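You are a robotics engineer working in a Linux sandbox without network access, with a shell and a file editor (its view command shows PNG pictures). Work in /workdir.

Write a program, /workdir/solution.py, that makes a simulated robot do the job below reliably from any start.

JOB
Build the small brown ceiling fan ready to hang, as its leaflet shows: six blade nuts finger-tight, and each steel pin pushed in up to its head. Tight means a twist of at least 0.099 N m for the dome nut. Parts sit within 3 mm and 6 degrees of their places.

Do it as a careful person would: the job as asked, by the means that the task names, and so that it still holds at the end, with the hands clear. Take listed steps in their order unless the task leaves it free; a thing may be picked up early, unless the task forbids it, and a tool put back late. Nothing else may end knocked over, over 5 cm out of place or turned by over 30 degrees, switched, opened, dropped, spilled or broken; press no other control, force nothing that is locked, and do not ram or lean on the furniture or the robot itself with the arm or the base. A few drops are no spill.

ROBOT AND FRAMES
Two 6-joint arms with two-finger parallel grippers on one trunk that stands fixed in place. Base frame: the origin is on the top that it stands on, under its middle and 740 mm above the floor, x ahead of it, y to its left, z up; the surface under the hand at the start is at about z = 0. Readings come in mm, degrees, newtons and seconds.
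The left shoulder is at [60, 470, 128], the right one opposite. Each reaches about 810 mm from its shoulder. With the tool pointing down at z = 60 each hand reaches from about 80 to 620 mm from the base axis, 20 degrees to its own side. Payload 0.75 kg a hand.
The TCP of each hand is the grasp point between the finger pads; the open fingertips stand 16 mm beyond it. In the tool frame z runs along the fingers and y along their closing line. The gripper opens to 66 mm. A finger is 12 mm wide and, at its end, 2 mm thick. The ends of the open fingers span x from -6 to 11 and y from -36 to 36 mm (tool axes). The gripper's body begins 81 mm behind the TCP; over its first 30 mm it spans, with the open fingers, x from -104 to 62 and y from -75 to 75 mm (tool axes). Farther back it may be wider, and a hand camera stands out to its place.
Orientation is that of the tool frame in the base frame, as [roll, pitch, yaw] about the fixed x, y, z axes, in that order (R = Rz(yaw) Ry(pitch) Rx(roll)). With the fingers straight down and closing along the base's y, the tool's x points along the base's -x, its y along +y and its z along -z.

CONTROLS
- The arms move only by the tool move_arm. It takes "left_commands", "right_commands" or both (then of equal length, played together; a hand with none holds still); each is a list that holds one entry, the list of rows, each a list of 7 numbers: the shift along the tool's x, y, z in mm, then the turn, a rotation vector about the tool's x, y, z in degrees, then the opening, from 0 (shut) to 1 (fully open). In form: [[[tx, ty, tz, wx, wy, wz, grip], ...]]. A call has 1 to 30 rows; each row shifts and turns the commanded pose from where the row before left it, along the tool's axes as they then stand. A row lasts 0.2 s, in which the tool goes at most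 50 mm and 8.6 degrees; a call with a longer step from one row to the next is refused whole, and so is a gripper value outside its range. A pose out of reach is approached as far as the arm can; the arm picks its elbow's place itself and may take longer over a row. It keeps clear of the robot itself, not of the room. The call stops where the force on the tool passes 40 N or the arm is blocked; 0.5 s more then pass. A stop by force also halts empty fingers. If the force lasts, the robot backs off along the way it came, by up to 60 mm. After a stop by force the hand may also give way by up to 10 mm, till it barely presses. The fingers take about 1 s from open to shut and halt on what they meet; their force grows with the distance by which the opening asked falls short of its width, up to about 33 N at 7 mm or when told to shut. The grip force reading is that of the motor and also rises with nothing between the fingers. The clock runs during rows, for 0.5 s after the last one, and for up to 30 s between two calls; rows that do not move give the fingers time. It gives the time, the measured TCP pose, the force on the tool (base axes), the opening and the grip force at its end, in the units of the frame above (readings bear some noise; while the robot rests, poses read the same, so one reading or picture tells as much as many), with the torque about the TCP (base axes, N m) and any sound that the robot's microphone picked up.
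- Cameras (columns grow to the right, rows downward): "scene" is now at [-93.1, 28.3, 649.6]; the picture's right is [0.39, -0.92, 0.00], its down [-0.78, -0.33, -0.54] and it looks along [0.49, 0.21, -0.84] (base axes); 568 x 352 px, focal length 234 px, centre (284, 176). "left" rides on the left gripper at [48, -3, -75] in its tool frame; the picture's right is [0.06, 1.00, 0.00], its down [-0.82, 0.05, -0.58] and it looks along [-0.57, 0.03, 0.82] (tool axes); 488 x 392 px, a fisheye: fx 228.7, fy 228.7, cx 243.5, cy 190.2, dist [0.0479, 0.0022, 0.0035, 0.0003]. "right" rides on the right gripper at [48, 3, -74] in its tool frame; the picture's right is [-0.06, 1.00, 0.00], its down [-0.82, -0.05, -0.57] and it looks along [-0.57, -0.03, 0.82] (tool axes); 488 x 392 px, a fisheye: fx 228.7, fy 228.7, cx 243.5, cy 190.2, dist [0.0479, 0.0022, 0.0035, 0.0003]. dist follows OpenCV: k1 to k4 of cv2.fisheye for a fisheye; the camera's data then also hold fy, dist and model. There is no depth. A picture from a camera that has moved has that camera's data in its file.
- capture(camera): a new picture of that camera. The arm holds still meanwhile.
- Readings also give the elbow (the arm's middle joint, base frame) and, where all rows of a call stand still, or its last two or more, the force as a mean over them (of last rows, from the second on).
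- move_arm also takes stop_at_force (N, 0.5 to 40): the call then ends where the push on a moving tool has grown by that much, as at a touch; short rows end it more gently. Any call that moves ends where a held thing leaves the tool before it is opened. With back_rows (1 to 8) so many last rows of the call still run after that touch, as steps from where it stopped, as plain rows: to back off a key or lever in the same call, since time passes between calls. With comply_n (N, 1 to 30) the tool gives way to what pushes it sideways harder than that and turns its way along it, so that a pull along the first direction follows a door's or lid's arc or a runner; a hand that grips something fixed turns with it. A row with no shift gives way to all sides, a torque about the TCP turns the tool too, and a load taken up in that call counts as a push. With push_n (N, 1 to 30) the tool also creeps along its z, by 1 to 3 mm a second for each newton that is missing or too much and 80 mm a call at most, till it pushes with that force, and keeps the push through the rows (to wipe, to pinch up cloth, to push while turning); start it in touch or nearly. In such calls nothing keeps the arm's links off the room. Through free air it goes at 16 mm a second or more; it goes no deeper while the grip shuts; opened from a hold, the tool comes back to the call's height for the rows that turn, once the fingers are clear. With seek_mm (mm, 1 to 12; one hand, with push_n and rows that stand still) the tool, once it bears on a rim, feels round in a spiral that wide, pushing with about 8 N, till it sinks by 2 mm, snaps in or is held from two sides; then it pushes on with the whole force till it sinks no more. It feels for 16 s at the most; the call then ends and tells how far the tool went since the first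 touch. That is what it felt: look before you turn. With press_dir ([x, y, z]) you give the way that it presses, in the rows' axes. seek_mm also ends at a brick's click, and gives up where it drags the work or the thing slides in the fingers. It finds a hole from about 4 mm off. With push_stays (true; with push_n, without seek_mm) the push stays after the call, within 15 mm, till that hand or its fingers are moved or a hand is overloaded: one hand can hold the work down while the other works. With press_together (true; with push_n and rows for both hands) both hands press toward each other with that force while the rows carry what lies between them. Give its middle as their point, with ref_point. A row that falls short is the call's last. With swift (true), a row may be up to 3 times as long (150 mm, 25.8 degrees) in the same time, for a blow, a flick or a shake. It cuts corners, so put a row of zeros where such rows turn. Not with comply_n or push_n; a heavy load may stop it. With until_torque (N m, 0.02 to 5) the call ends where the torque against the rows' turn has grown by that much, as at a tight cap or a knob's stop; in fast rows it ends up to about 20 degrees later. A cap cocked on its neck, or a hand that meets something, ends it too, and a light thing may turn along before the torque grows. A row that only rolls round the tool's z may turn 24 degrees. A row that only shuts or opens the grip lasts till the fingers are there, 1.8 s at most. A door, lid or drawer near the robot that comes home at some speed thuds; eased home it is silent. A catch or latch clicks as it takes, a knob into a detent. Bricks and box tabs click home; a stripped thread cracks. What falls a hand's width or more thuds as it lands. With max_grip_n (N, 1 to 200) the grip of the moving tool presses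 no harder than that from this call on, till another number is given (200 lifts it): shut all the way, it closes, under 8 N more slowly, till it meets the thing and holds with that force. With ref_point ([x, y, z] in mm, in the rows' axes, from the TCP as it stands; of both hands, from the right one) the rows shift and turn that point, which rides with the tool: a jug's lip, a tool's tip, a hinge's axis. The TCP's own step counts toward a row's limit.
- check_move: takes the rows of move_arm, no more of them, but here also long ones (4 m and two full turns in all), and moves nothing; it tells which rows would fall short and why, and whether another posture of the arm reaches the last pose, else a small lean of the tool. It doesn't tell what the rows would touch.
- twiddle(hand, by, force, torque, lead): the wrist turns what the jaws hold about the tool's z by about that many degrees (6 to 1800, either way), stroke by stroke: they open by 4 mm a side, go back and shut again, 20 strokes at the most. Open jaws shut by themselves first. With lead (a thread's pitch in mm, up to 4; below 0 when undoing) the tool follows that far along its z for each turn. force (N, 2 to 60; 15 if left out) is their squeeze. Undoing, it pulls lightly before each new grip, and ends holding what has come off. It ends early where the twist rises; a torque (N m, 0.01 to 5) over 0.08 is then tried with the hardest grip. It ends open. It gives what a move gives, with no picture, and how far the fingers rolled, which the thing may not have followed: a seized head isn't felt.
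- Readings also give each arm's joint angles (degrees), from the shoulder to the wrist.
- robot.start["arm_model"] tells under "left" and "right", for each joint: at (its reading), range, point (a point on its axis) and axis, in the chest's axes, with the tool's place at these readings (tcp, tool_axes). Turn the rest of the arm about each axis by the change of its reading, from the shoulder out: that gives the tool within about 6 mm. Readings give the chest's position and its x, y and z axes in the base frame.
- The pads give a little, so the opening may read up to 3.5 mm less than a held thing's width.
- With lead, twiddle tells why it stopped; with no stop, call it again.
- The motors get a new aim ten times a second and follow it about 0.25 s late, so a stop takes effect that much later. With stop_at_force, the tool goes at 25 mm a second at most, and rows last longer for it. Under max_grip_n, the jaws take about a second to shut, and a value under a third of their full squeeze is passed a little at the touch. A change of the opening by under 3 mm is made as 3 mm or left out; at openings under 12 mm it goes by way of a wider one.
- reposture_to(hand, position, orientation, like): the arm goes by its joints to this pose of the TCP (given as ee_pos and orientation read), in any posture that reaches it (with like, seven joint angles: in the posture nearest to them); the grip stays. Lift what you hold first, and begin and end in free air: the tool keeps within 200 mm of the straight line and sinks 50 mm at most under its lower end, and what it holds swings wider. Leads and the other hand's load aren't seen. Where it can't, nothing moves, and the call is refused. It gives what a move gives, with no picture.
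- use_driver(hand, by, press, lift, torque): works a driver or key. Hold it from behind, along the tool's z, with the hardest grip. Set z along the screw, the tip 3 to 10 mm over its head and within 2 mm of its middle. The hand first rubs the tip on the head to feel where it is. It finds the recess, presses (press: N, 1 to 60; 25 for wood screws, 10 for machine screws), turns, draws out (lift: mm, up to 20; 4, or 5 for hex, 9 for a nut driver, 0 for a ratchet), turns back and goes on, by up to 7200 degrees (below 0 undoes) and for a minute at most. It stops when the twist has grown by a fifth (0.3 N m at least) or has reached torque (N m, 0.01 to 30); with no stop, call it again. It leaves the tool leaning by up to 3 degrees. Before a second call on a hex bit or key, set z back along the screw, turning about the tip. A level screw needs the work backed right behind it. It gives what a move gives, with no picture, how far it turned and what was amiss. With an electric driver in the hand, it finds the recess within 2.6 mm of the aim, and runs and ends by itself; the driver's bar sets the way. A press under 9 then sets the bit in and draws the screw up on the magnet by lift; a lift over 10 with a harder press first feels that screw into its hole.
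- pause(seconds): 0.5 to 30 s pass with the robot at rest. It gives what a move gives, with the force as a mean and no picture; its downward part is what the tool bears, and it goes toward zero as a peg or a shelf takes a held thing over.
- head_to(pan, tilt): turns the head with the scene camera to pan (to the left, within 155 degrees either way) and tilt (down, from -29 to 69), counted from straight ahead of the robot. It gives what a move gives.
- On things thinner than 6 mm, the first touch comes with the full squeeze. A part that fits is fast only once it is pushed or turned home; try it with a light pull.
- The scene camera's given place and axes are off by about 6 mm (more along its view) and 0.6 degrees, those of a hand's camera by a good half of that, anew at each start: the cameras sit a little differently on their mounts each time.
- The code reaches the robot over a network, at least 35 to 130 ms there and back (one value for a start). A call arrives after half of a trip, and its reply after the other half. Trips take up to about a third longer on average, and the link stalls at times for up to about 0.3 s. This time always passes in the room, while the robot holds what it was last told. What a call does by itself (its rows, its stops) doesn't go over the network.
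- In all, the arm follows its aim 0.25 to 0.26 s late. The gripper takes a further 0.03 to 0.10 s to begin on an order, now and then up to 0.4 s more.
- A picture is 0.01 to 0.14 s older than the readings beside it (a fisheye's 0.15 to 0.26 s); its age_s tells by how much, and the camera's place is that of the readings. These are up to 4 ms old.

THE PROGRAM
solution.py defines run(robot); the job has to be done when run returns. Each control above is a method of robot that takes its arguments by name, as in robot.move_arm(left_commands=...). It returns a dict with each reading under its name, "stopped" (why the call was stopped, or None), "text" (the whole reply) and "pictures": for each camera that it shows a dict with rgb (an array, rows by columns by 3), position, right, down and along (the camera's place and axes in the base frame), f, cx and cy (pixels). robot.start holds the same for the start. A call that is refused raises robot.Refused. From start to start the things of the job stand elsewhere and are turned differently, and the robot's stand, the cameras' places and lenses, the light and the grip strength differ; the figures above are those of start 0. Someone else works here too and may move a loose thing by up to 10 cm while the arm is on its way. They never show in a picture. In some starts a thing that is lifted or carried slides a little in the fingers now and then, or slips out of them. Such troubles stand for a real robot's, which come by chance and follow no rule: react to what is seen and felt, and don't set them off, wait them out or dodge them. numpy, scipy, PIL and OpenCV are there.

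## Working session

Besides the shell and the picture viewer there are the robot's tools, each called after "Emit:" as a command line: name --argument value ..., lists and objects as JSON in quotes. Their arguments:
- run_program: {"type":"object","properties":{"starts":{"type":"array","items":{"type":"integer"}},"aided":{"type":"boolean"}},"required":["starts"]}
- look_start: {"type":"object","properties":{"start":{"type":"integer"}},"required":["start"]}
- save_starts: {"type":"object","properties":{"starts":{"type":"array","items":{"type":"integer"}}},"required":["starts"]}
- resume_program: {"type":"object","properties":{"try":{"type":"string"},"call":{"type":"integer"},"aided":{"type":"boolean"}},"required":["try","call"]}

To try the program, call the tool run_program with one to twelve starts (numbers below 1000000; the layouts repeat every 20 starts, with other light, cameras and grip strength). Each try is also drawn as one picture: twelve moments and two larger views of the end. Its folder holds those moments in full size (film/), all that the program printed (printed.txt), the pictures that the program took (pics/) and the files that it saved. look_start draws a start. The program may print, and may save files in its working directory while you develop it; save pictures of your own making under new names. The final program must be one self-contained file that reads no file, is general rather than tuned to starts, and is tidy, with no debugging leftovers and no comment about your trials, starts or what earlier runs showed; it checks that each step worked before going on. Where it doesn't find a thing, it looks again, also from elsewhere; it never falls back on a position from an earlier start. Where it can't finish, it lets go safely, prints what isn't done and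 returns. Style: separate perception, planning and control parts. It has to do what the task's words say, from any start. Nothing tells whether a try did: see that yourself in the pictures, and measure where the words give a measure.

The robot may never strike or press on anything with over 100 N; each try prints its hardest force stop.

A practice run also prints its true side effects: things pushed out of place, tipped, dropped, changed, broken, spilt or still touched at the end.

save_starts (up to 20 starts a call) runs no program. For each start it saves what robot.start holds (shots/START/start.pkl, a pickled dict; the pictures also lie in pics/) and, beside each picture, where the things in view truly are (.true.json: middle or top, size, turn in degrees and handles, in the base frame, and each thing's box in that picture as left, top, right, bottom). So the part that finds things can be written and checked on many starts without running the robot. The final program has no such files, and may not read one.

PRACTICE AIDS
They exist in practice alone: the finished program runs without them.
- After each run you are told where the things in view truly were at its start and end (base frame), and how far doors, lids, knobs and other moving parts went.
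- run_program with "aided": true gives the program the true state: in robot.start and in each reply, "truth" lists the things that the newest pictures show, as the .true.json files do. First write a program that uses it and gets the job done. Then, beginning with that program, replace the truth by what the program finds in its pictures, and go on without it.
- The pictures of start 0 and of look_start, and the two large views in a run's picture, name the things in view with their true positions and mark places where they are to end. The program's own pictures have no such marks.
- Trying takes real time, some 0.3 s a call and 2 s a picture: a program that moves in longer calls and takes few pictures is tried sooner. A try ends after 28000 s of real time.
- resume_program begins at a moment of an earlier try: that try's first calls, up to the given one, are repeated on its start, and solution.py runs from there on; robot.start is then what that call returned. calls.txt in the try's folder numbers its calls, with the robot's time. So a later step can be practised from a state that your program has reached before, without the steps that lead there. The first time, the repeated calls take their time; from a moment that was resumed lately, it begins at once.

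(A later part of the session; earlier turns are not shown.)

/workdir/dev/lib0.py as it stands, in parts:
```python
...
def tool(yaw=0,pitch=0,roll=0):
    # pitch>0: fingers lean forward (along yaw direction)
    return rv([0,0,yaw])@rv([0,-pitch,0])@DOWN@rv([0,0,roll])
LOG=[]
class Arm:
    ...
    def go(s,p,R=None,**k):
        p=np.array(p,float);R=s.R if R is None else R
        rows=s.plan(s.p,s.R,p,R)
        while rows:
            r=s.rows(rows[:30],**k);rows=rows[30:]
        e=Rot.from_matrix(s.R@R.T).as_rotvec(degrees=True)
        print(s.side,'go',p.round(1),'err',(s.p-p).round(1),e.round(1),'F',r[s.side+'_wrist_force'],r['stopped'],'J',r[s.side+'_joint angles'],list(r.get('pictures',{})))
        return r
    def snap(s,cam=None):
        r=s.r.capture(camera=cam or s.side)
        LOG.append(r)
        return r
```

Emit:
run_program --starts '[0]' --aided true

```text
start 0: the program ran to its end; ended at 18 s after 19 calls; force stops 0; side effects: none; picture: runs/003_start0/film.png
truly, at the start (base frame, mm): short fan blade middle [310.0, -4.0, 8.0], turned -1.0 degrees; short fan blade middle [344.0, -115.0, 8.0], turned 2.0 degrees; short fan blade middle [482.0, -231.0, 8.0], turned -1.0 degrees; down rod middle [385.0, 490.0, 105.0], turned -90.0 degrees; steel pin middle [440.0, 410.0, 15.0], turned -177.0 degrees; bell canopy middle [220.0, 323.0, 33.0], turned -90.0 degrees; trim ring middle [355.0, 342.0, 6.0], turned -76.0 degrees; cup canopy middle [261.0, 456.0, 27.0], turned -79.0 degrees; shackle middle [380.0, 401.0, 31.0], turned -59.0 degrees; steel pin middle [480.0, 410.0, 15.0], turned -3.0 degrees; rubber reel middle [430.0, 335.0, 23.0], turned 0.0 degrees; steel pin middle [520.0, 410.0, 15.0], turned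 -177.0 degrees; dome nut middle [393.0, 209.0, 8.0], turned -83.0 degrees; dome nut middle [468.0, 296.0, 8.0], turned -92.0 degrees; dome nut middle [497.0, 230.0, 8.0], turned -88.0 degrees; dome nut middle [474.0, 196.0, 8.0], turned -126.0 degrees
truly, at the end (base frame, mm): short fan blade middle [310.0, -4.0, 8.0], turned -1.0 degrees; short fan blade middle [344.0, -115.0, 8.0], turned 2.0 degrees; short fan blade middle [482.0, -231.0, 8.0], turned -1.0 degrees; down rod middle [385.0, 490.0, 105.0], turned -90.0 degrees; steel pin middle [440.0, 410.0, 15.0], turned -177.0 degrees; bell canopy middle [220.0, 323.0, 33.0], turned -90.0 degrees; trim ring middle [355.0, 342.0, 6.0], turned -76.0 degrees; cup canopy middle [261.0, 456.0, 27.0], turned -79.0 degrees; shackle middle [380.0, 401.0, 31.0], turned -59.0 degrees; steel pin middle [480.0, 410.0, 15.0], turned -3.0 degrees; rubber reel middle [430.0, 335.0, 23.0], turned 0.0 degrees; steel pin middle [520.0, 410.0, 15.0], turned -177.0 degrees; dome nut middle [468.0, 296.0, 8.0], turned -92.0 degrees; dome nut middle [497.0, 230.0, 8.0], turned -88.0 degrees; dome nut middle [474.0, 196.0, 8.0], turned -126.0 degrees; dome nut middle [407.0, 90.0, 8.0], turned -67.0 degrees
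left go [330. 350. 300.] err [-0.6  0.1  0.1] [ 0.1 -0.  -0. ] F [0.0, 0.8, 0.3] None J [24.1, -10.8, 0.0, 88.1, -0.1, 102.7, 24.0] []
t: 1.4
left_ee_pos: [329.4, 350.1, 300.1]
left_orientation: [179.9, 0.0, 180.0]
left_wrist_force: [0.0, 0.8, 0.3]
left_torque: [0.02, 0.13, -0.02]
left_gripper_width: 66.1
left_grip_force: 0.0
left_joint angles: [24.1, -10.8, 0.0, 88.1, -0.1, 102.7, 24.0]
left_elbow: [62.0, 469.1, 433.9]
right_ee_pos: [300.6, -470.1, 324.9]
right_orientation: [-179.8, -0.7, 179.9]
right_wrist_force: [-0.2, 0.3, -0.5]
right_torque: [0.04, 0.01, 0.05]
right_gripper_width: 66.1
right_grip_force: 0.0
right_joint angles: [0.2, -19.1, 0.0, 90.9, -0.2, 109.0, 0.2]
right_elbow: [18.1, -470.1, 431.1]
left joints allow a turn about the tool's z of: [200.0, -150.0]
chest position: [0.0, -0.0, 127.9]
chest axes: [[1.0, 0.0, 0.0], [0.0, 1.0, 0.0], [0.0, 0.0, 1.0]]
head pan, tilt: [22.9, 57.5]
[330.1 349.8 300. ]
[330.1 349.8 300. ]
taken dict_keys(['stopped', 'text', 'taken', 'truth', 'pictures'])
left go [470. 280. 290.] err [0.  1.4 1.1] [-0.2  0.2  0.4] F [-0.1, 0.7, 1.5] None J [38.5, -10.0, 0.0, 108.1, -53.3, 42.5, 66.9] []
left go [470. 140. 290.] err [-2.9  2.  -6.6] [1.1 0.3 0.1] F [-2.8, 3.5, -1.2] None J [49.9, 3.2, 0.0, 94.3, -50.5, 40.5, 61.5] []
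left go [470.  30. 290.] err [ 0.5 -2.   1.3] [-0.1  0.  -0.6] F [-2.6, 4.6, -2.6] None J [58.3, 21.4, 0.0, 67.6, -48.9, 51.2, 60.6] []
left go [470.  30. 200.] err [ 1.8 -2.9  5.2] [-0.7 -0.3  0.1] F [-0.1, 0.7, 1.5] None J [58.4, 23.8, 0.0, 80.6, -61.8, 42.5, 79.4] []
left go [470. 140. 200.] err [ 1.7 -1.  -9. ] [0.6 0.7 0.5] F [3.2, -3.8, -0.7] None J [49.6, 8.9, 0.0, 105.1, -69.7, 32.0, 85.9] []
left go [470. 280. 200.] err [ 0.1 -1.7  2. ] [-0.2 -0.2 -0.7] F [3.8, -2.4, -0.9] None J [38.6, -5.0, 0.0, 120.8, -74.3, 33.6, 92.6] []
left go [470. 280. 130.] err [-0.7  0.4  7.4] [-1.  -0.6  0.1] F [0.2, -0.4, 0.8] None J [38.6, 1.9, 0.0, 127.5, -95.9, 32.7, 119.2] []
left go [400. 280. 300.] err [-0.1  0.5 -6. ] [ 0.9  0.1 -0.1] F [-1.5, 1.3, -2.0] None J [38.6, -9.4, 0.0, 93.0, -19.5, 73.6, 40.0] []
```

```bash
cd /workdir; ls -R runs/003_start0 | head -60; cat runs/003_start0/calls.txt | cut -c1-200; cat > tools/mont.py <<'E'
import sys,cv2,numpy as np
# mont.py out cols scale rot files...
out,cols,s,rot=sys.argv[1],int(sys.argv[2]),float(sys.argv[3]),int(sys.argv[4])
ims=[]
for f in sys.argv[5:]:
    im=cv2.imread(f)
    if rot: im=im[::-1,::-1].copy()
    im=cv2.resize(im,None,fx=s,fy=s,interpolation=cv2.INTER_CUBIC if s>=1 else cv2.INTER_AREA)
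    cv2.putText(im,f.split('/')[-1][:-4],(3,14),0,0.5,(0,255,255),1);ims.append(im)
h=max(i.shape[0] for i in ims);w=max(i.shape[1] for i in ims)
rows=-(-len(ims)//cols);M=np.zeros((h*rows,w*cols,3),np.uint8)
for k,i in enumerate(ims): M[k//cols*h:k//cols*h+i.shape[0],k%cols*w:k%cols*w+i.shape[1]]=i
cv2.imwrite(out,M)
E
python3 tools/mont.py view/a.png 3 1 1 runs/003_start0/pics/*left.png
```

```text
runs/003_start0:
calls.txt
film
film.png
log.pkl
pics
printed.txt
solution.py

runs/003_start0/film:
00_0s.png
01_0s.png
02_6s.png
03_6s.png
04_6s.png
05_11s.png
06_11s.png
07_18s.png
08_18s.png
09_18s.png
10_18s.png
11_18s.png

runs/003_start0/pics:
000_left.json
000_left.png
000_right.json
000_right.png
000_scene.json
000_scene.png
004_left.json
004_left.png
007_left.json
007_left.png
009_left.json
009_left.png
011_left.json
011_left.png
014_left.json
014_left.png
016_left.json
016_left.png
018_left.json
018_left.png
020_left.json
020_left.png
1 1.4 s move_arm
2 2.2 s move_arm
3 3.1 s move_arm
4 3.2 s capture
5 5.9 s move_arm
6 6.0 s capture
7 7.7 s move_arm
8 7.9 s capture
9 9.3 s move_arm
10 9.4 s capture
11 10.9 s move_arm
12 11.1 s capture
13 12.5 s move_arm
14 12.7 s capture
15 14.3 s move_arm
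16 14.4 s capture
17 15.7 s move_arm
18 15.8 s capture
19 17.6 s move_arm
```

View /workdir/view/a.png

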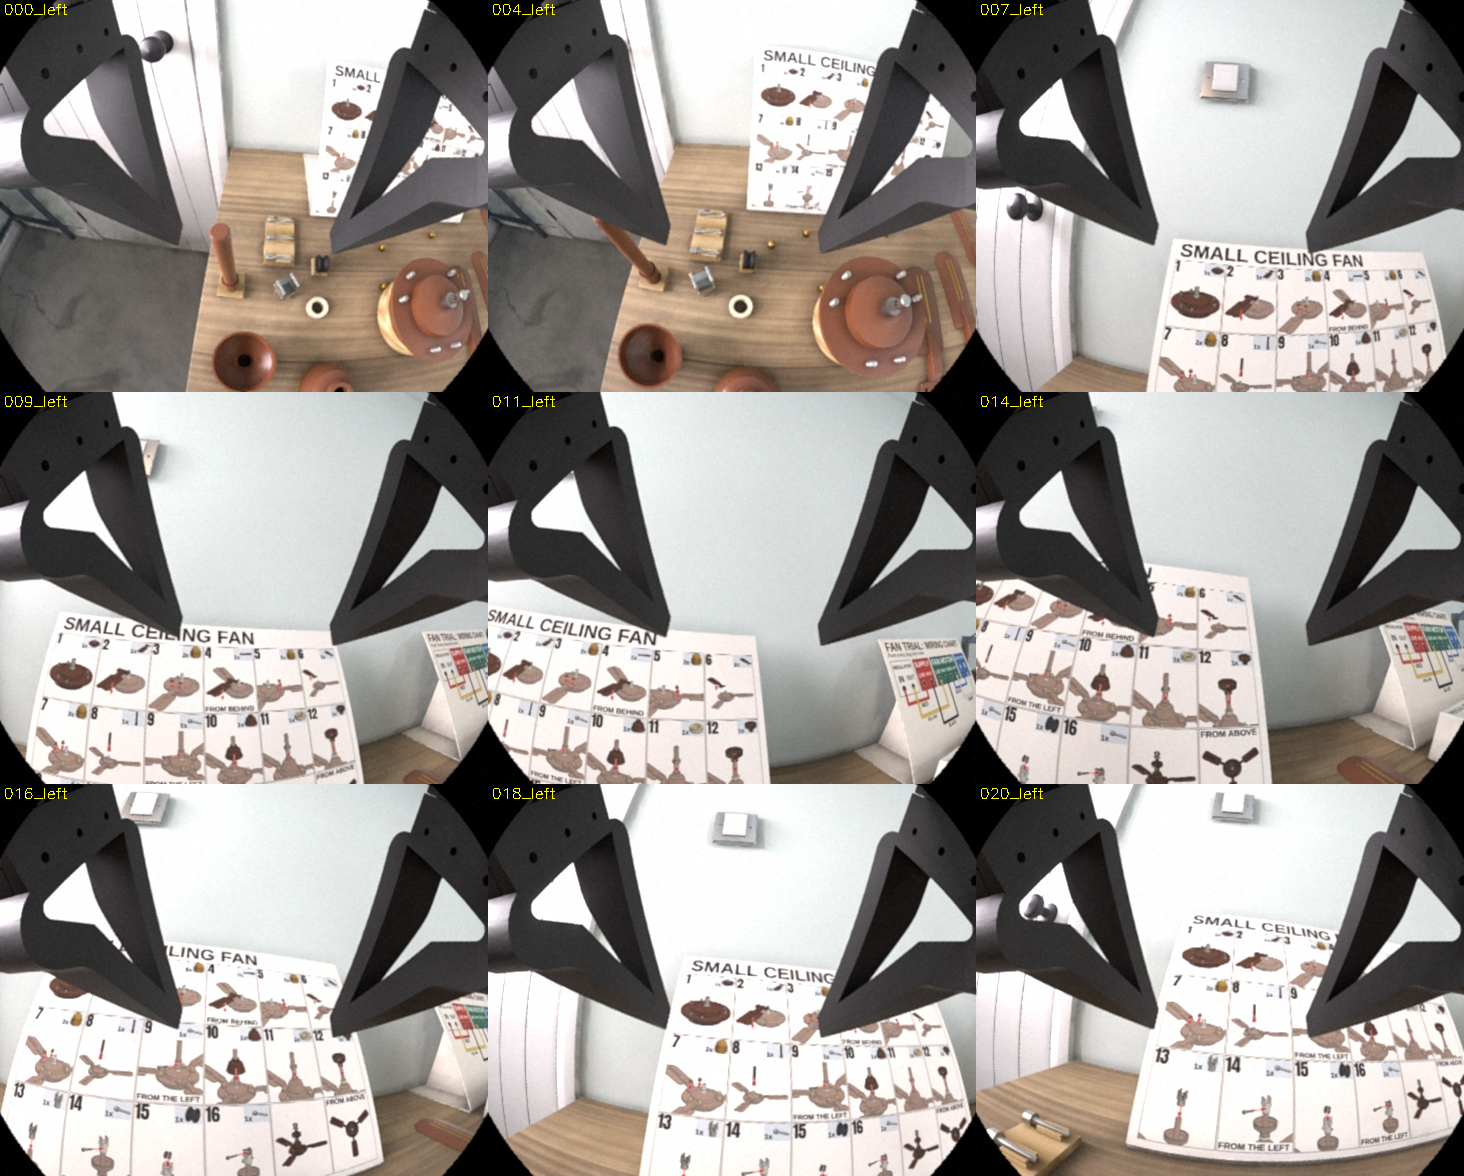

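```bash
cd /workdir; cat dev/lib0.py > solution.py; cat >> solution.py <<'E'
def run(robot):
    L=Arm(robot,'left');R=Arm(robot,'right')
    L.go([450,300,280],tool(0,45))
    for z,ys in [(235,[275,140,5]),(145,[5,140,275]),(60,[275,140,5])]:
        for y in ys:
            x=548+(349-y)*0.04+z*0.2-45
            L.go([x,y,z+10],tool(0,45 if z>100 else 30)); L.snap()
    L.go([480,100,200],tool(0,20))
    pickle.dump(LOG,open('log.pkl','wb'))
E
```

```text
(no output)
```

Emit:
run_program --starts '[0]' --aided true

```text
start 0: the program ran to its end; ended at 19 s after 20 calls; force stops 0; side effects: none; picture: runs/004_start0/film.png
truly, at the start (base frame, mm): short fan blade middle [310.0, -4.0, 8.0], turned -1.0 degrees; short fan blade middle [344.0, -115.0, 8.0], turned 2.0 degrees; short fan blade middle [482.0, -231.0, 8.0], turned -1.0 degrees; down rod middle [385.0, 490.0, 105.0], turned -90.0 degrees; steel pin middle [440.0, 410.0, 15.0], turned -177.0 degrees; bell canopy middle [220.0, 323.0, 33.0], turned -90.0 degrees; trim ring middle [355.0, 342.0, 6.0], turned -76.0 degrees; cup canopy middle [261.0, 456.0, 27.0], turned -79.0 degrees; shackle middle [380.0, 401.0, 31.0], turned -59.0 degrees; steel pin middle [480.0, 410.0, 15.0], turned -3.0 degrees; rubber reel middle [430.0, 335.0, 23.0], turned 0.0 degrees; steel pin middle [520.0, 410.0, 15.0], turned -177.0 degrees; dome nut middle [393.0, 209.0, 8.0], turned -83.0 degrees; dome nut middle [468.0, 296.0, 8.0], turned -92.0 degrees; dome nut middle [497.0, 230.0, 8.0], turned -88.0 degrees; dome nut middle [474.0, 196.0, 8.0], turned -126.0 degrees
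truly, at the end (base frame, mm): short fan blade middle [310.0, -4.0, 8.0], turned -1.0 degrees; short fan blade middle [344.0, -115.0, 8.0], turned 2.0 degrees; short fan blade middle [482.0, -231.0, 8.0], turned -1.0 degrees; down rod middle [385.0, 490.0, 105.0], turned -90.0 degrees; bell canopy middle [220.0, 323.0, 33.0], turned -90.0 degrees; trim ring middle [355.0, 342.0, 6.0], turned -76.0 degrees; cup canopy middle [261.0, 456.0, 27.0], turned -79.0 degrees; shackle middle [380.0, 401.0, 31.0], turned -59.0 degrees; rubber reel middle [430.0, 335.0, 23.0], turned 0.0 degrees; dome nut middle [468.0, 296.0, 8.0], turned -92.0 degrees; dome nut middle [497.0, 230.0, 8.0], turned -88.0 degrees; dome nut middle [474.0, 196.0, 8.0], turned -126.0 degrees; dome nut middle [407.0, 90.0, 8.0], turned -67.0 degrees; dome nut middle [508.0, 48.0, 8.0], turned -95.0 degrees; ceiling fan leaflet middle [643.0, 137.0, 133.0], turned -89.0 degrees; studded fan motor middle [335.0, 150.0, 84.0], turned -90.0 degrees
left go [450. 300. 280.] err [-0.7  1.3  2. ] [-0.1  0.2  0.1] F [0.6, 0.7, 1.5] None J [34.1, -11.1, 0.0, 103.0, -29.7, 52.7, 44.9] []
left go [553. 275. 245.] err [-1.4  0.2 -4.5] [0.6 0.3 0.1] F [-5.0, 1.3, -0.9] None J [29.3, 8.7, 0.0, 87.6, -28.8, 46.9, 42.0] []
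left go [558.4 140.  245. ] err [-0.1 -1.6  0.1] [ 0.4 -0.  -0.5] F [-4.6, 4.6, -1.3] None J [42.9, 26.6, 0.0, 60.2, -33.2, 61.4, 50.0] []
left go [563.8   5.  245. ] err [ 0.7 53.6  3.8] [-0.3 -0.8  0.1] F [-0.8, 1.3, -0.2] None J [48.7, 52.4, 0.0, 13.0, -32.7, 81.7, 43.9] []
left go [545.8   5.  155. ] err [-2.2  1.3 -3.3] [ 0.3  0.4 -0. ] F [-3.5, 3.6, -0.9] None J [53.5, 55.6, 0.0, 25.7, -36.5, 72.5, 56.4] []
left go [540.4 140.  155. ] err [  2.6  -2.5 -11.9] [0.9 0.9 0.2] F [4.3, -6.1, -1.4] None J [44.2, 27.5, 0.0, 78.0, -41.3, 48.6, 65.0] []
left go [535. 275. 155.] err [0.4 0.4 2.1] [-0.8 -0.3 -0.1] F [4.7, -2.3, 0.3] None J [30.0, 9.6, 0.0, 103.2, -40.2, 32.4, 58.1] []
left go [518. 275.  70.] err [-1.6 -0.3  9.4] [-0.2 -1.1 -0.5] F [-4.2, 1.3, 0.2] None J [28.8, 16.5, 0.0, 103.1, -24.9, 34.9, 45.6] []
left go [523.4 140.   70. ] err [ 0.1  2.4 -1.8] [ 0.3 -0.  -0.1] F [-4.1, 3.5, 0.8] None J [42.1, 32.2, 0.0, 79.0, -26.5, 48.9, 55.9] []
left go [528.8   5.   70. ] err [4.4 2.1 3.7] [-0.4 -0.2  0.4] F [-2.4, 2.7, 0.3] None J [51.1, 66.1, 0.0, 14.0, -23.2, 80.6, 51.5] []
left go [480. 100. 200.] err [  1.4  -2.3 -14.7] [0.9 0.8 0. ] F [6.0, -7.9, 1.3] None J [46.5, 34.4, 0.0, 49.4, -14.5, 83.6, 46.4] []
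```

```bash
cd /workdir; cat > tools/rect.py <<'E'
import cv2,numpy as np,json
def load(f):
    c=json.load(open(f[:-4]+'.json'));c['bgr']=cv2.imread(f);return c
def proj(c,P):
    M=np.array([c['right'],c['down'],c['along']]);q=(np.asarray(P,float)-c['position'])@M.T
    if 'dist' not in c: return np.stack([c['cx']+c['f']*q[...,0]/q[...,2],c['cy']+c['f']*q[...,1]/q[...,2]],-1)
    r=np.hypot(q[...,0],q[...,1]);t=np.arctan2(r,q[...,2]);k=c['dist']
    td=t*(1+k[0]*t**2+k[1]*t**4+k[2]*t**6+k[3]*t**8)/np.maximum(r,1e-9)
    return np.stack([c['cx']+c['f']*td*q[...,0],c['cy']+c['fy']*td*q[...,1]],-1)
def rect(c,o,u,v,w,h,s):
    X,Y=np.meshgrid(np.arange(int(w*s))/s,np.arange(int(h*s))/s)
    uv=proj(c,np.array(o)+X[...,None]*np.array(u)+Y[...,None]*np.array(v)).astype(np.float32)
    return cv2.remap(c['bgr'],uv[...,0],uv[...,1],cv2.INTER_CUBIC)
E
ls runs/004_start0/pics/*left.png; python3 - <<'E'
import sys;sys.path.insert(0,'tools')
from rect import *
import glob
fs=sorted(glob.glob('runs/004_start0/pics/*left.png'))[1:]
ims=[]
for f in fs:
    c=load(f);y=c['position'][1]
    v=np.array([-0.42,0,-0.907]);z=np.clip(c['position'][2]+20,130,290)
    ims.append(rect(c,np.array([555+z*0.463,y+110,z]),[0,-1,0],v,220,150,2.4))
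cv2.imwrite('view/a.png',np.vstack([np.hstack(ims[0:3]),np.hstack(ims[3:6][::-1]),np.hstack(ims[6:9])]))
E
```

```text
runs/004_start0/pics/000_left.png
runs/004_start0/pics/003_left.png
runs/004_start0/pics/006_left.png
runs/004_start0/pics/008_left.png
runs/004_start0/pics/010_left.png
runs/004_start0/pics/013_left.png
runs/004_start0/pics/015_left.png
runs/004_start0/pics/017_left.png
runs/004_start0/pics/020_left.png
runs/004_start0/pics/022_left.png
```

View /workdir/view/a.png

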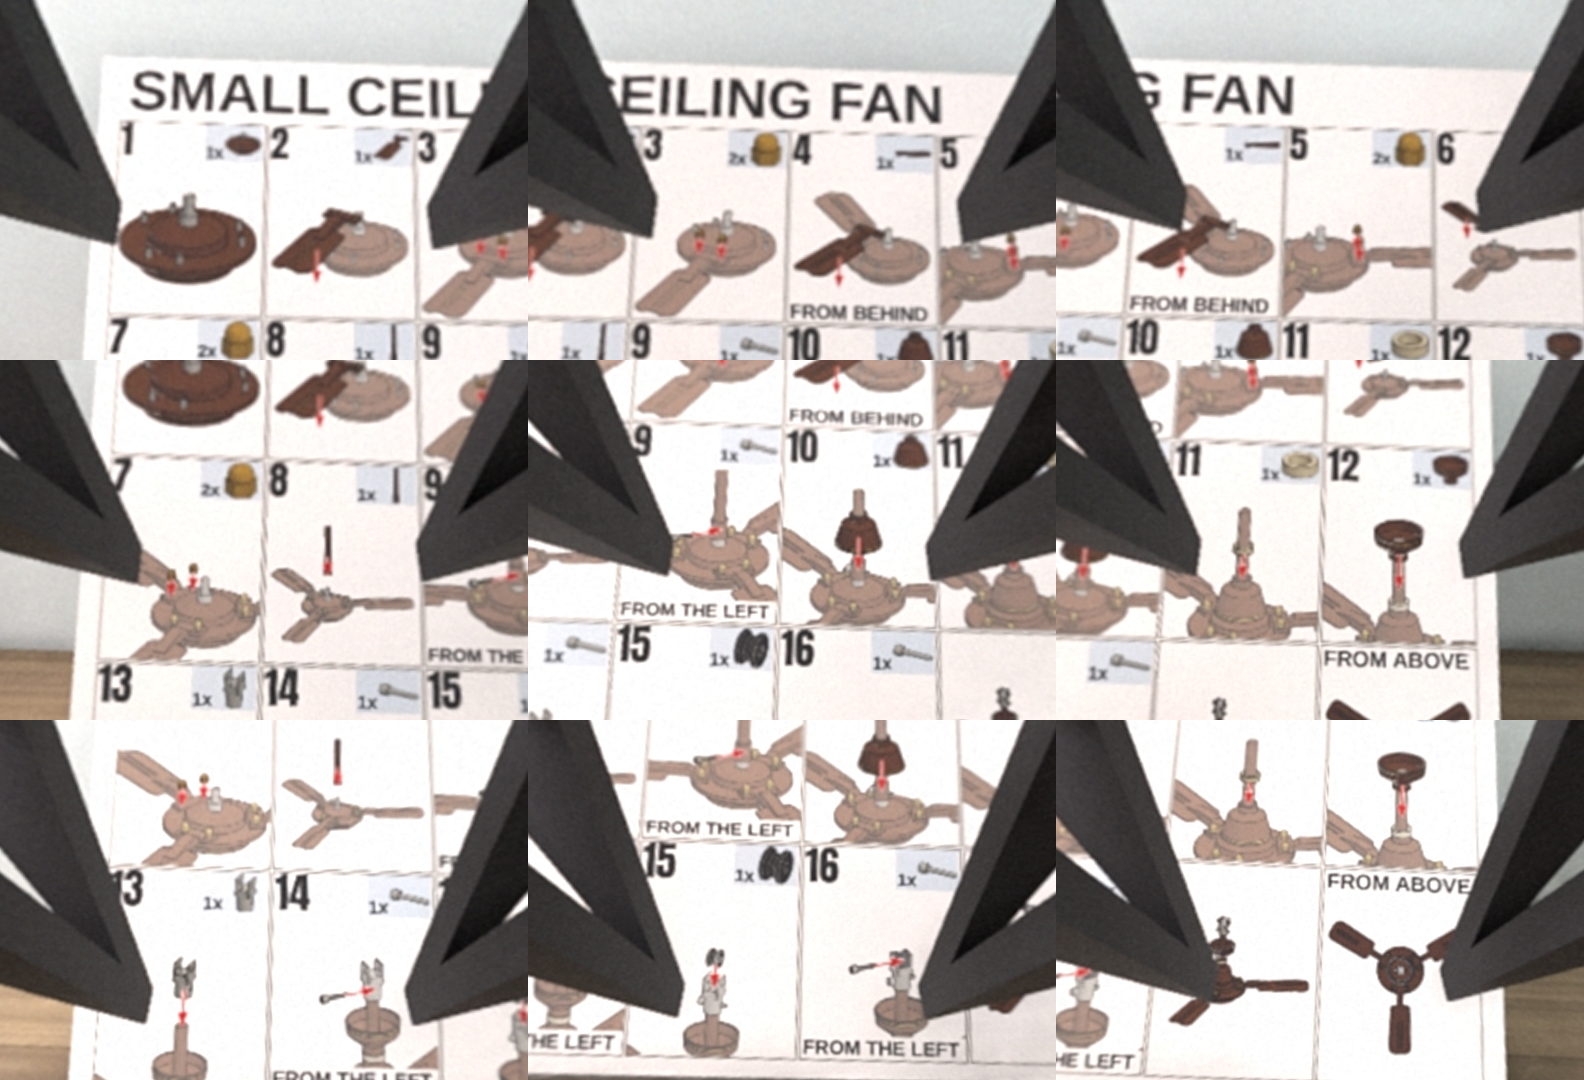

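```bash
cd /workdir; cat dev/lib0.py > solution.py; cat >> solution.py <<'E'
def run(robot):
    L=Arm(robot,'left');R=Arm(robot,'right')
    for p,t in [([335,150,170],tool(0,0)),([335,150,150],tool(-60,0)),([320,170,150],tool(-60,30)),([300,150,150],tool(0,30)),
        ([230,0,120],tool(-60,0)),([230,0,50],tool(-60,0)),([300,0,50],tool(-90,0)),([300,0,200],tool(-60,0)),
        ([260,323,200],tool(0,0)),([260,323,110],tool(0,0)),([280,450,110],tool(0,0)),([300,400,130],tool(0,0)),
        ([380,390,100],tool(0,0)),([355,335,50],tool(0,0)),([430,335,75],tool(0,0)),([470,400,65],tool(0,0)),([468,296,65],tool(0,0)),([468,296,36],tool(0,0)),
        ([400,330,100],tool(-60,0)),([400,330,250],tool(0,0)),([385,490,250],tool(0,0)),([350,490,230],tool(0,40))]:
        L.go(p,t); L.snap()
    pickle.dump(LOG,open('log.pkl','wb'))
E
```

```text
(no output)
```

Emit:
run_program --starts '[0]' --aided true

```text
start 0: the program ran to its end; ended at 43 s after 44 calls; force stops 0; side effects: none; picture: runs/005_start0/film.png
truly, at the start (base frame, mm): short fan blade middle [310.0, -4.0, 8.0], turned -1.0 degrees; short fan blade middle [344.0, -115.0, 8.0], turned 2.0 degrees; short fan blade middle [482.0, -231.0, 8.0], turned -1.0 degrees; down rod middle [385.0, 490.0, 105.0], turned -90.0 degrees; steel pin middle [440.0, 410.0, 15.0], turned -177.0 degrees; bell canopy middle [220.0, 323.0, 33.0], turned -90.0 degrees; trim ring middle [355.0, 342.0, 6.0], turned -76.0 degrees; cup canopy middle [261.0, 456.0, 27.0], turned -79.0 degrees; shackle middle [380.0, 401.0, 31.0], turned -59.0 degrees; steel pin middle [480.0, 410.0, 15.0], turned -3.0 degrees; rubber reel middle [430.0, 335.0, 23.0], turned 0.0 degrees; steel pin middle [520.0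, 410.0, 15.0], turned -177.0 degrees; dome nut middle [393.0, 209.0, 8.0], turned -83.0 degrees; dome nut middle [468.0, 296.0, 8.0], turned -92.0 degrees; dome nut middle [497.0, 230.0, 8.0], turned -88.0 degrees; dome nut middle [474.0, 196.0, 8.0], turned -126.0 degrees
truly, at the end (base frame, mm): short fan blade middle [310.0, -4.0, 8.0], turned -1.0 degrees; short fan blade middle [344.0, -115.0, 8.0], turned 2.0 degrees; short fan blade middle [482.0, -231.0, 8.0], turned -1.0 degrees; down rod middle [385.0, 490.0, 105.0], turned -90.0 degrees; steel pin middle [440.0, 410.0, 15.0], turned -177.0 degrees; bell canopy middle [220.0, 323.0, 33.0], turned -90.0 degrees; trim ring middle [355.0, 342.0, 6.0], turned -76.0 degrees; cup canopy middle [261.0, 456.0, 27.0], turned -79.0 degrees; shackle middle [380.0, 401.0, 31.0], turned -59.0 degrees; steel pin middle [480.0, 410.0, 15.0], turned -3.0 degrees; rubber reel middle [430.0, 335.0, 23.0], turned 0.0 degrees; steel pin middle [520.0, 410.0, 15.0], turned -177.0 degrees; dome nut middle [393.0, 209.0, 8.0], turned -83.0 degrees; dome nut middle [468.0, 296.0, 8.0], turned -92.0 degrees; dome nut middle [497.0, 230.0, 8.0], turned -88.0 degrees; dome nut middle [474.0, 196.0, 8.0], turned -126.0 degrees
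  2.6] [-0.9 -0.5  0.3] F [-1.1, 3.6, -0.9] None J [66.3, 0.4, 0.0, 109.6, -32.0, 60.3, 80.6] []
left go [230.   0. 120.] err [ 1.2  0.1 -0.2] [ 0.3 -0.4  0.2] F [-1.0, 5.2, -1.2] None J [70.2, 30.3, 0.0, 66.8, -0.5, 83.1, 10.4] []
left go [230.   0.  50.] err [-0.2 -3.5  4.7] [-0.5 -0.2 -0. ] F [0.2, -0.1, 1.8] None J [70.2, 33.5, 0.0, 74.0, 0.0, 72.0, 10.2] []
left go [300.   0.  50.] err [-1.3  1.1 -4.7] [ 0.7  0.4 -0.2] F [-2.8, 5.6, 0.0] None J [63.0, 40.0, 0.0, 64.4, 0.0, 76.4, -27.2] []
left go [300.   0. 200.] err [ 0.1 -0.9 -0.1] [-0.3  0.1 -0.6] F [-4.7, 7.8, -3.1] None J [62.9, 40.1, 0.0, 34.3, 0.2, 105.4, 2.3] []
left go [260. 323. 200.] err [-1.2 -2.2 -1. ] [-0.3  0.1  0.4] F [2.8, -3.4, 0.7] None J [36.6, -20.6, 0.0, 116.6, 0.3, 84.0, 36.9] []
left go [260. 323. 110.] err [-1.1  1.6  3.3] [-0.6 -0.3  0.3] F [0.2, -0.2, 1.3] None J [35.9, -17.0, 0.0, 130.4, 0.3, 66.0, 36.0] []
left go [280. 450. 110.] err [ 0.8 -1.6 -2.4] [0.1 0.2 0.1] F [3.7, -0.5, -0.6] None J [5.6, -20.9, 0.0, 134.9, -0.1, 66.2, 5.7] []
left go [300. 400. 130.] err [-2.6  2.3 -1.7] [ 0.3  0.3 -0.2] F [-3.1, 0.8, -1.7] None J [16.1, -17.5, 0.0, 127.7, -0.2, 70.2, 15.8] []
left go [380. 390. 100.] err [-2.  -1.3  0.7] [ 0.1  0.3 -0.1] F [-3.0, 0.5, -0.8] None J [14.3, -0.3, 0.0, 115.5, 0.0, 65.2, 14.2] []
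left go [355. 335.  50.] err [5.7 0.2 4.1] [-0.3 -0.5 -0. ] F [0.9, -1.2, 0.7] None J [24.1, 3.9, 0.0, 120.5, 0.1, 55.1, 24.0] []
left go [430. 335.  75.] err [-4.6 -0.1 -4.1] [ 0.3  0.1 -0.1] F [-3.9, 0.7, -0.2] None J [20.4, 12.6, 0.0, 104.6, -0.2, 63.1, 20.3] []
left go [470. 400.  65.] err [ 1.3  2.  -0.5] [-0.2  0.2  0.2] F [-4.6, 1.1, -0.8] None J [9.3, 17.7, 0.0, 98.2, 0.3, 64.3, 9.3] []
left go [468. 296.  65.] err [0.5 0.4 1.2] [-0.2  0.1 -0.2] F [-4.0, 1.4, -0.5] None J [23.0, 22.1, 0.0, 91.0, 0.2, 66.9, 22.6] []
left go [468. 296.  36.] err [3.3 0.  3.4] [ 0.  -0.2  0.4] F [0.7, -0.1, 1.7] None J [23.0, 24.6, 0.0, 92.5, -0.1, 62.7, 23.4] []
left go [400. 330. 100.] err [-1.9 -2.4 -8.3] [ 0.4  0.5 -0.1] F [2.1, -0.4, -1.6] None J [22.9, 7.3, 0.0, 107.7, -0.3, 65.7, -37.1] []
left go [400. 330. 250.] err [-1.8 -0.5 -3.6] [ 0.5  0.5 -0.7] F [0.8, 0.0, -1.6] None J [22.7, 1.9, 0.0, 84.3, -0.3, 94.6, 21.9] []
left go [385. 490. 250.] err [0.  1.1 2.7] [-0.8 -0.2  0.5] F [3.7, 1.2, 0.4] None J [-4.2, -6.4, 0.0, 92.6, 0.8, 93.6, -3.7] []
left go [350. 490. 230.] err [-1.8  0.1  2.4] [-0.  -0.4 -0.2] F [2.9, 0.2, 0.1] None J [-7.4, -38.3, 0.0, 131.3, 6.7, 47.1, -10.4] []
```

```bash
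cd /workdir; fs=($(ls runs/005_start0/pics/*left.png)); echo ${#fs[@]}; python3 tools/mont.py view/a.png 3 1.25 1 ${fs[@]:1:9};python3 tools/mont.py view/b.png 4 1 1 ${fs[@]:10:12}; python3 - <<'E'
import pickle
L=pickle.load(open('runs/005_start0/log.pkl','rb'))
seen={}
for r in L:
    for t in r.get('truth',[]) if isinstance(r.get('truth'),list) else []:
        seen[(t['name'],tuple(t['centre']))]=t
for t in seen.values(): print(t)
print(type(L[1]['truth']), L[1]['taken'], L[0].keys())
E
```

```text
23
{'name': 'short fan blade', 'centre': [310.0, -4.0, 8.0], 'size': [244.0, 80.0, 16.0], 'yaw': -1.0, 'tilt': 0, 'foot_top_z': [0.0, 16.0]}
{'name': 'short fan blade', 'centre': [344.0, -115.0, 8.0], 'size': [244.0, 80.0, 16.0], 'yaw': 2.0, 'tilt': 0, 'foot_top_z': [0.0, 16.0]}
{'name': 'short fan blade', 'centre': [482.0, -231.0, 8.0], 'size': [244.0, 80.0, 16.0], 'yaw': -1.0, 'tilt': 0, 'foot_top_z': [0.0, 16.0]}
{'name': 'down rod', 'centre': [385.0, 490.0, 105.0], 'size': [28.0, 28.0, 190.0], 'yaw': -90.0, 'tilt': 0, 'foot_top_z': [10.0, 200.0]}
{'name': 'steel pin', 'centre': [440.0, 410.0, 15.0], 'size': [13.0, 13.0, 48.0], 'yaw': -177.0, 'tilt': 90, 'foot_top_z': [8.0, 21.0]}
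{'name': 'bell canopy', 'centre': [220.0, 323.0, 33.0], 'size': [90.0, 90.0, 66.0], 'yaw': -90.0, 'tilt': 0, 'foot_top_z': [0.0, 66.0]}
{'name': 'trim ring', 'centre': [355.0, 342.0, 6.0], 'size': [36.0, 36.0, 12.0], 'yaw': -76.0, 'tilt': 0, 'foot_top_z': [0.0, 12.0]}
{'name': 'cup canopy', 'centre': [261.0, 456.0, 27.0], 'size': [88.0, 88.0, 54.0], 'yaw': -79.0, 'tilt': 0, 'foot_top_z': [0.0, 54.0]}
{'name': 'shackle', 'centre': [380.0, 401.0, 31.0], 'size': [28.0, 28.0, 61.0], 'yaw': -59.0, 'tilt': 0, 'foot_top_z': [0.0, 61.0]}
{'name': 'steel pin', 'centre': [480.0, 410.0, 15.0], 'size': [13.0, 13.0, 48.0], 'yaw': -3.0, 'tilt': 90, 'foot_top_z': [8.0, 21.0]}
{'name': 'rubber reel', 'centre': [430.0, 335.0, 23.0], 'size': [30.0, 30.0, 19.0], 'yaw': 0.0, 'tilt': 90, 'foot_top_z': [8.0, 38.0]}
{'name': 'steel pin', 'centre': [520.0, 410.0, 15.0], 'size': [13.0, 13.0, 48.0], 'yaw': -177.0, 'tilt': 90, 'foot_top_z': [8.0, 21.0]}
{'name': 'dome nut', 'centre': [393.0, 209.0, 8.0], 'size': [13.0, 15.0, 15.0], 'yaw': -83.0, 'tilt': 0, 'foot_top_z': [0.0, 15.0]}
{'name': 'dome nut', 'centre': [468.0, 296.0, 8.0], 'size': [13.0, 15.0, 15.0], 'yaw': -92.0, 'tilt': 0, 'foot_top_z': [0.0, 15.0]}
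{'name': 'dome nut', 'centre': [497.0, 230.0, 8.0], 'size': [13.0, 15.0, 15.0], 'yaw': -88.0, 'tilt': 0, 'foot_top_z': [0.0, 15.0]}
{'name': 'dome nut', 'centre': [474.0, 196.0, 8.0], 'size': [13.0, 15.0, 15.0], 'yaw': -126.0, 'tilt': 0, 'foot_top_z': [0.0, 15.0]}
{'name': 'dome nut', 'centre': [407.0, 90.0, 8.0], 'size': [13.0, 15.0, 15.0], 'yaw': -67.0, 'tilt': 0, 'foot_top_z': [0.0, 15.0]}
{'name': 'dome nut', 'centre': [508.0, 48.0, 8.0], 'size': [13.0, 15.0, 15.0], 'yaw': -95.0, 'tilt': 0, 'foot_top_z': [0.0, 15.0]}
{'name': 'studded fan motor', 'centre': [335.0, 150.0, 84.0], 'size': [176.0, 175.0, 108.0], 'yaw': -90.0, 'tilt': 0, 'foot_top_z': [30.0, 138.0]}
{'name': 'red lead', 'centre': [295.0, -522.0, 3.0], 'corners': [[245.0, -491.0, 2.0], [244.0, -555.0, 2.0], [375.0, -550.0, 6.0], [375.0, -494.0, 6.0]], 'top_z': 6.0}
<class 'list'>  dict_keys(['stopped', 'text', 't', 'left_ee_pos', 'left_orientation', 'left_wrist_force', 'left_torque', 'left_gripper_width', 'left_grip_force', 'left_joint angles', 'left_elbow', 'right_ee_pos', 'right_orientation', 'right_wrist_force', 'right_torque', 'right_gripper_width', 'right_grip_force', 'right_joint angles', 'right_elbow', "left joints allow a turn about the tool's z of", 'chest position', 'chest axes', 'head pan, tilt', 'truth'])
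```

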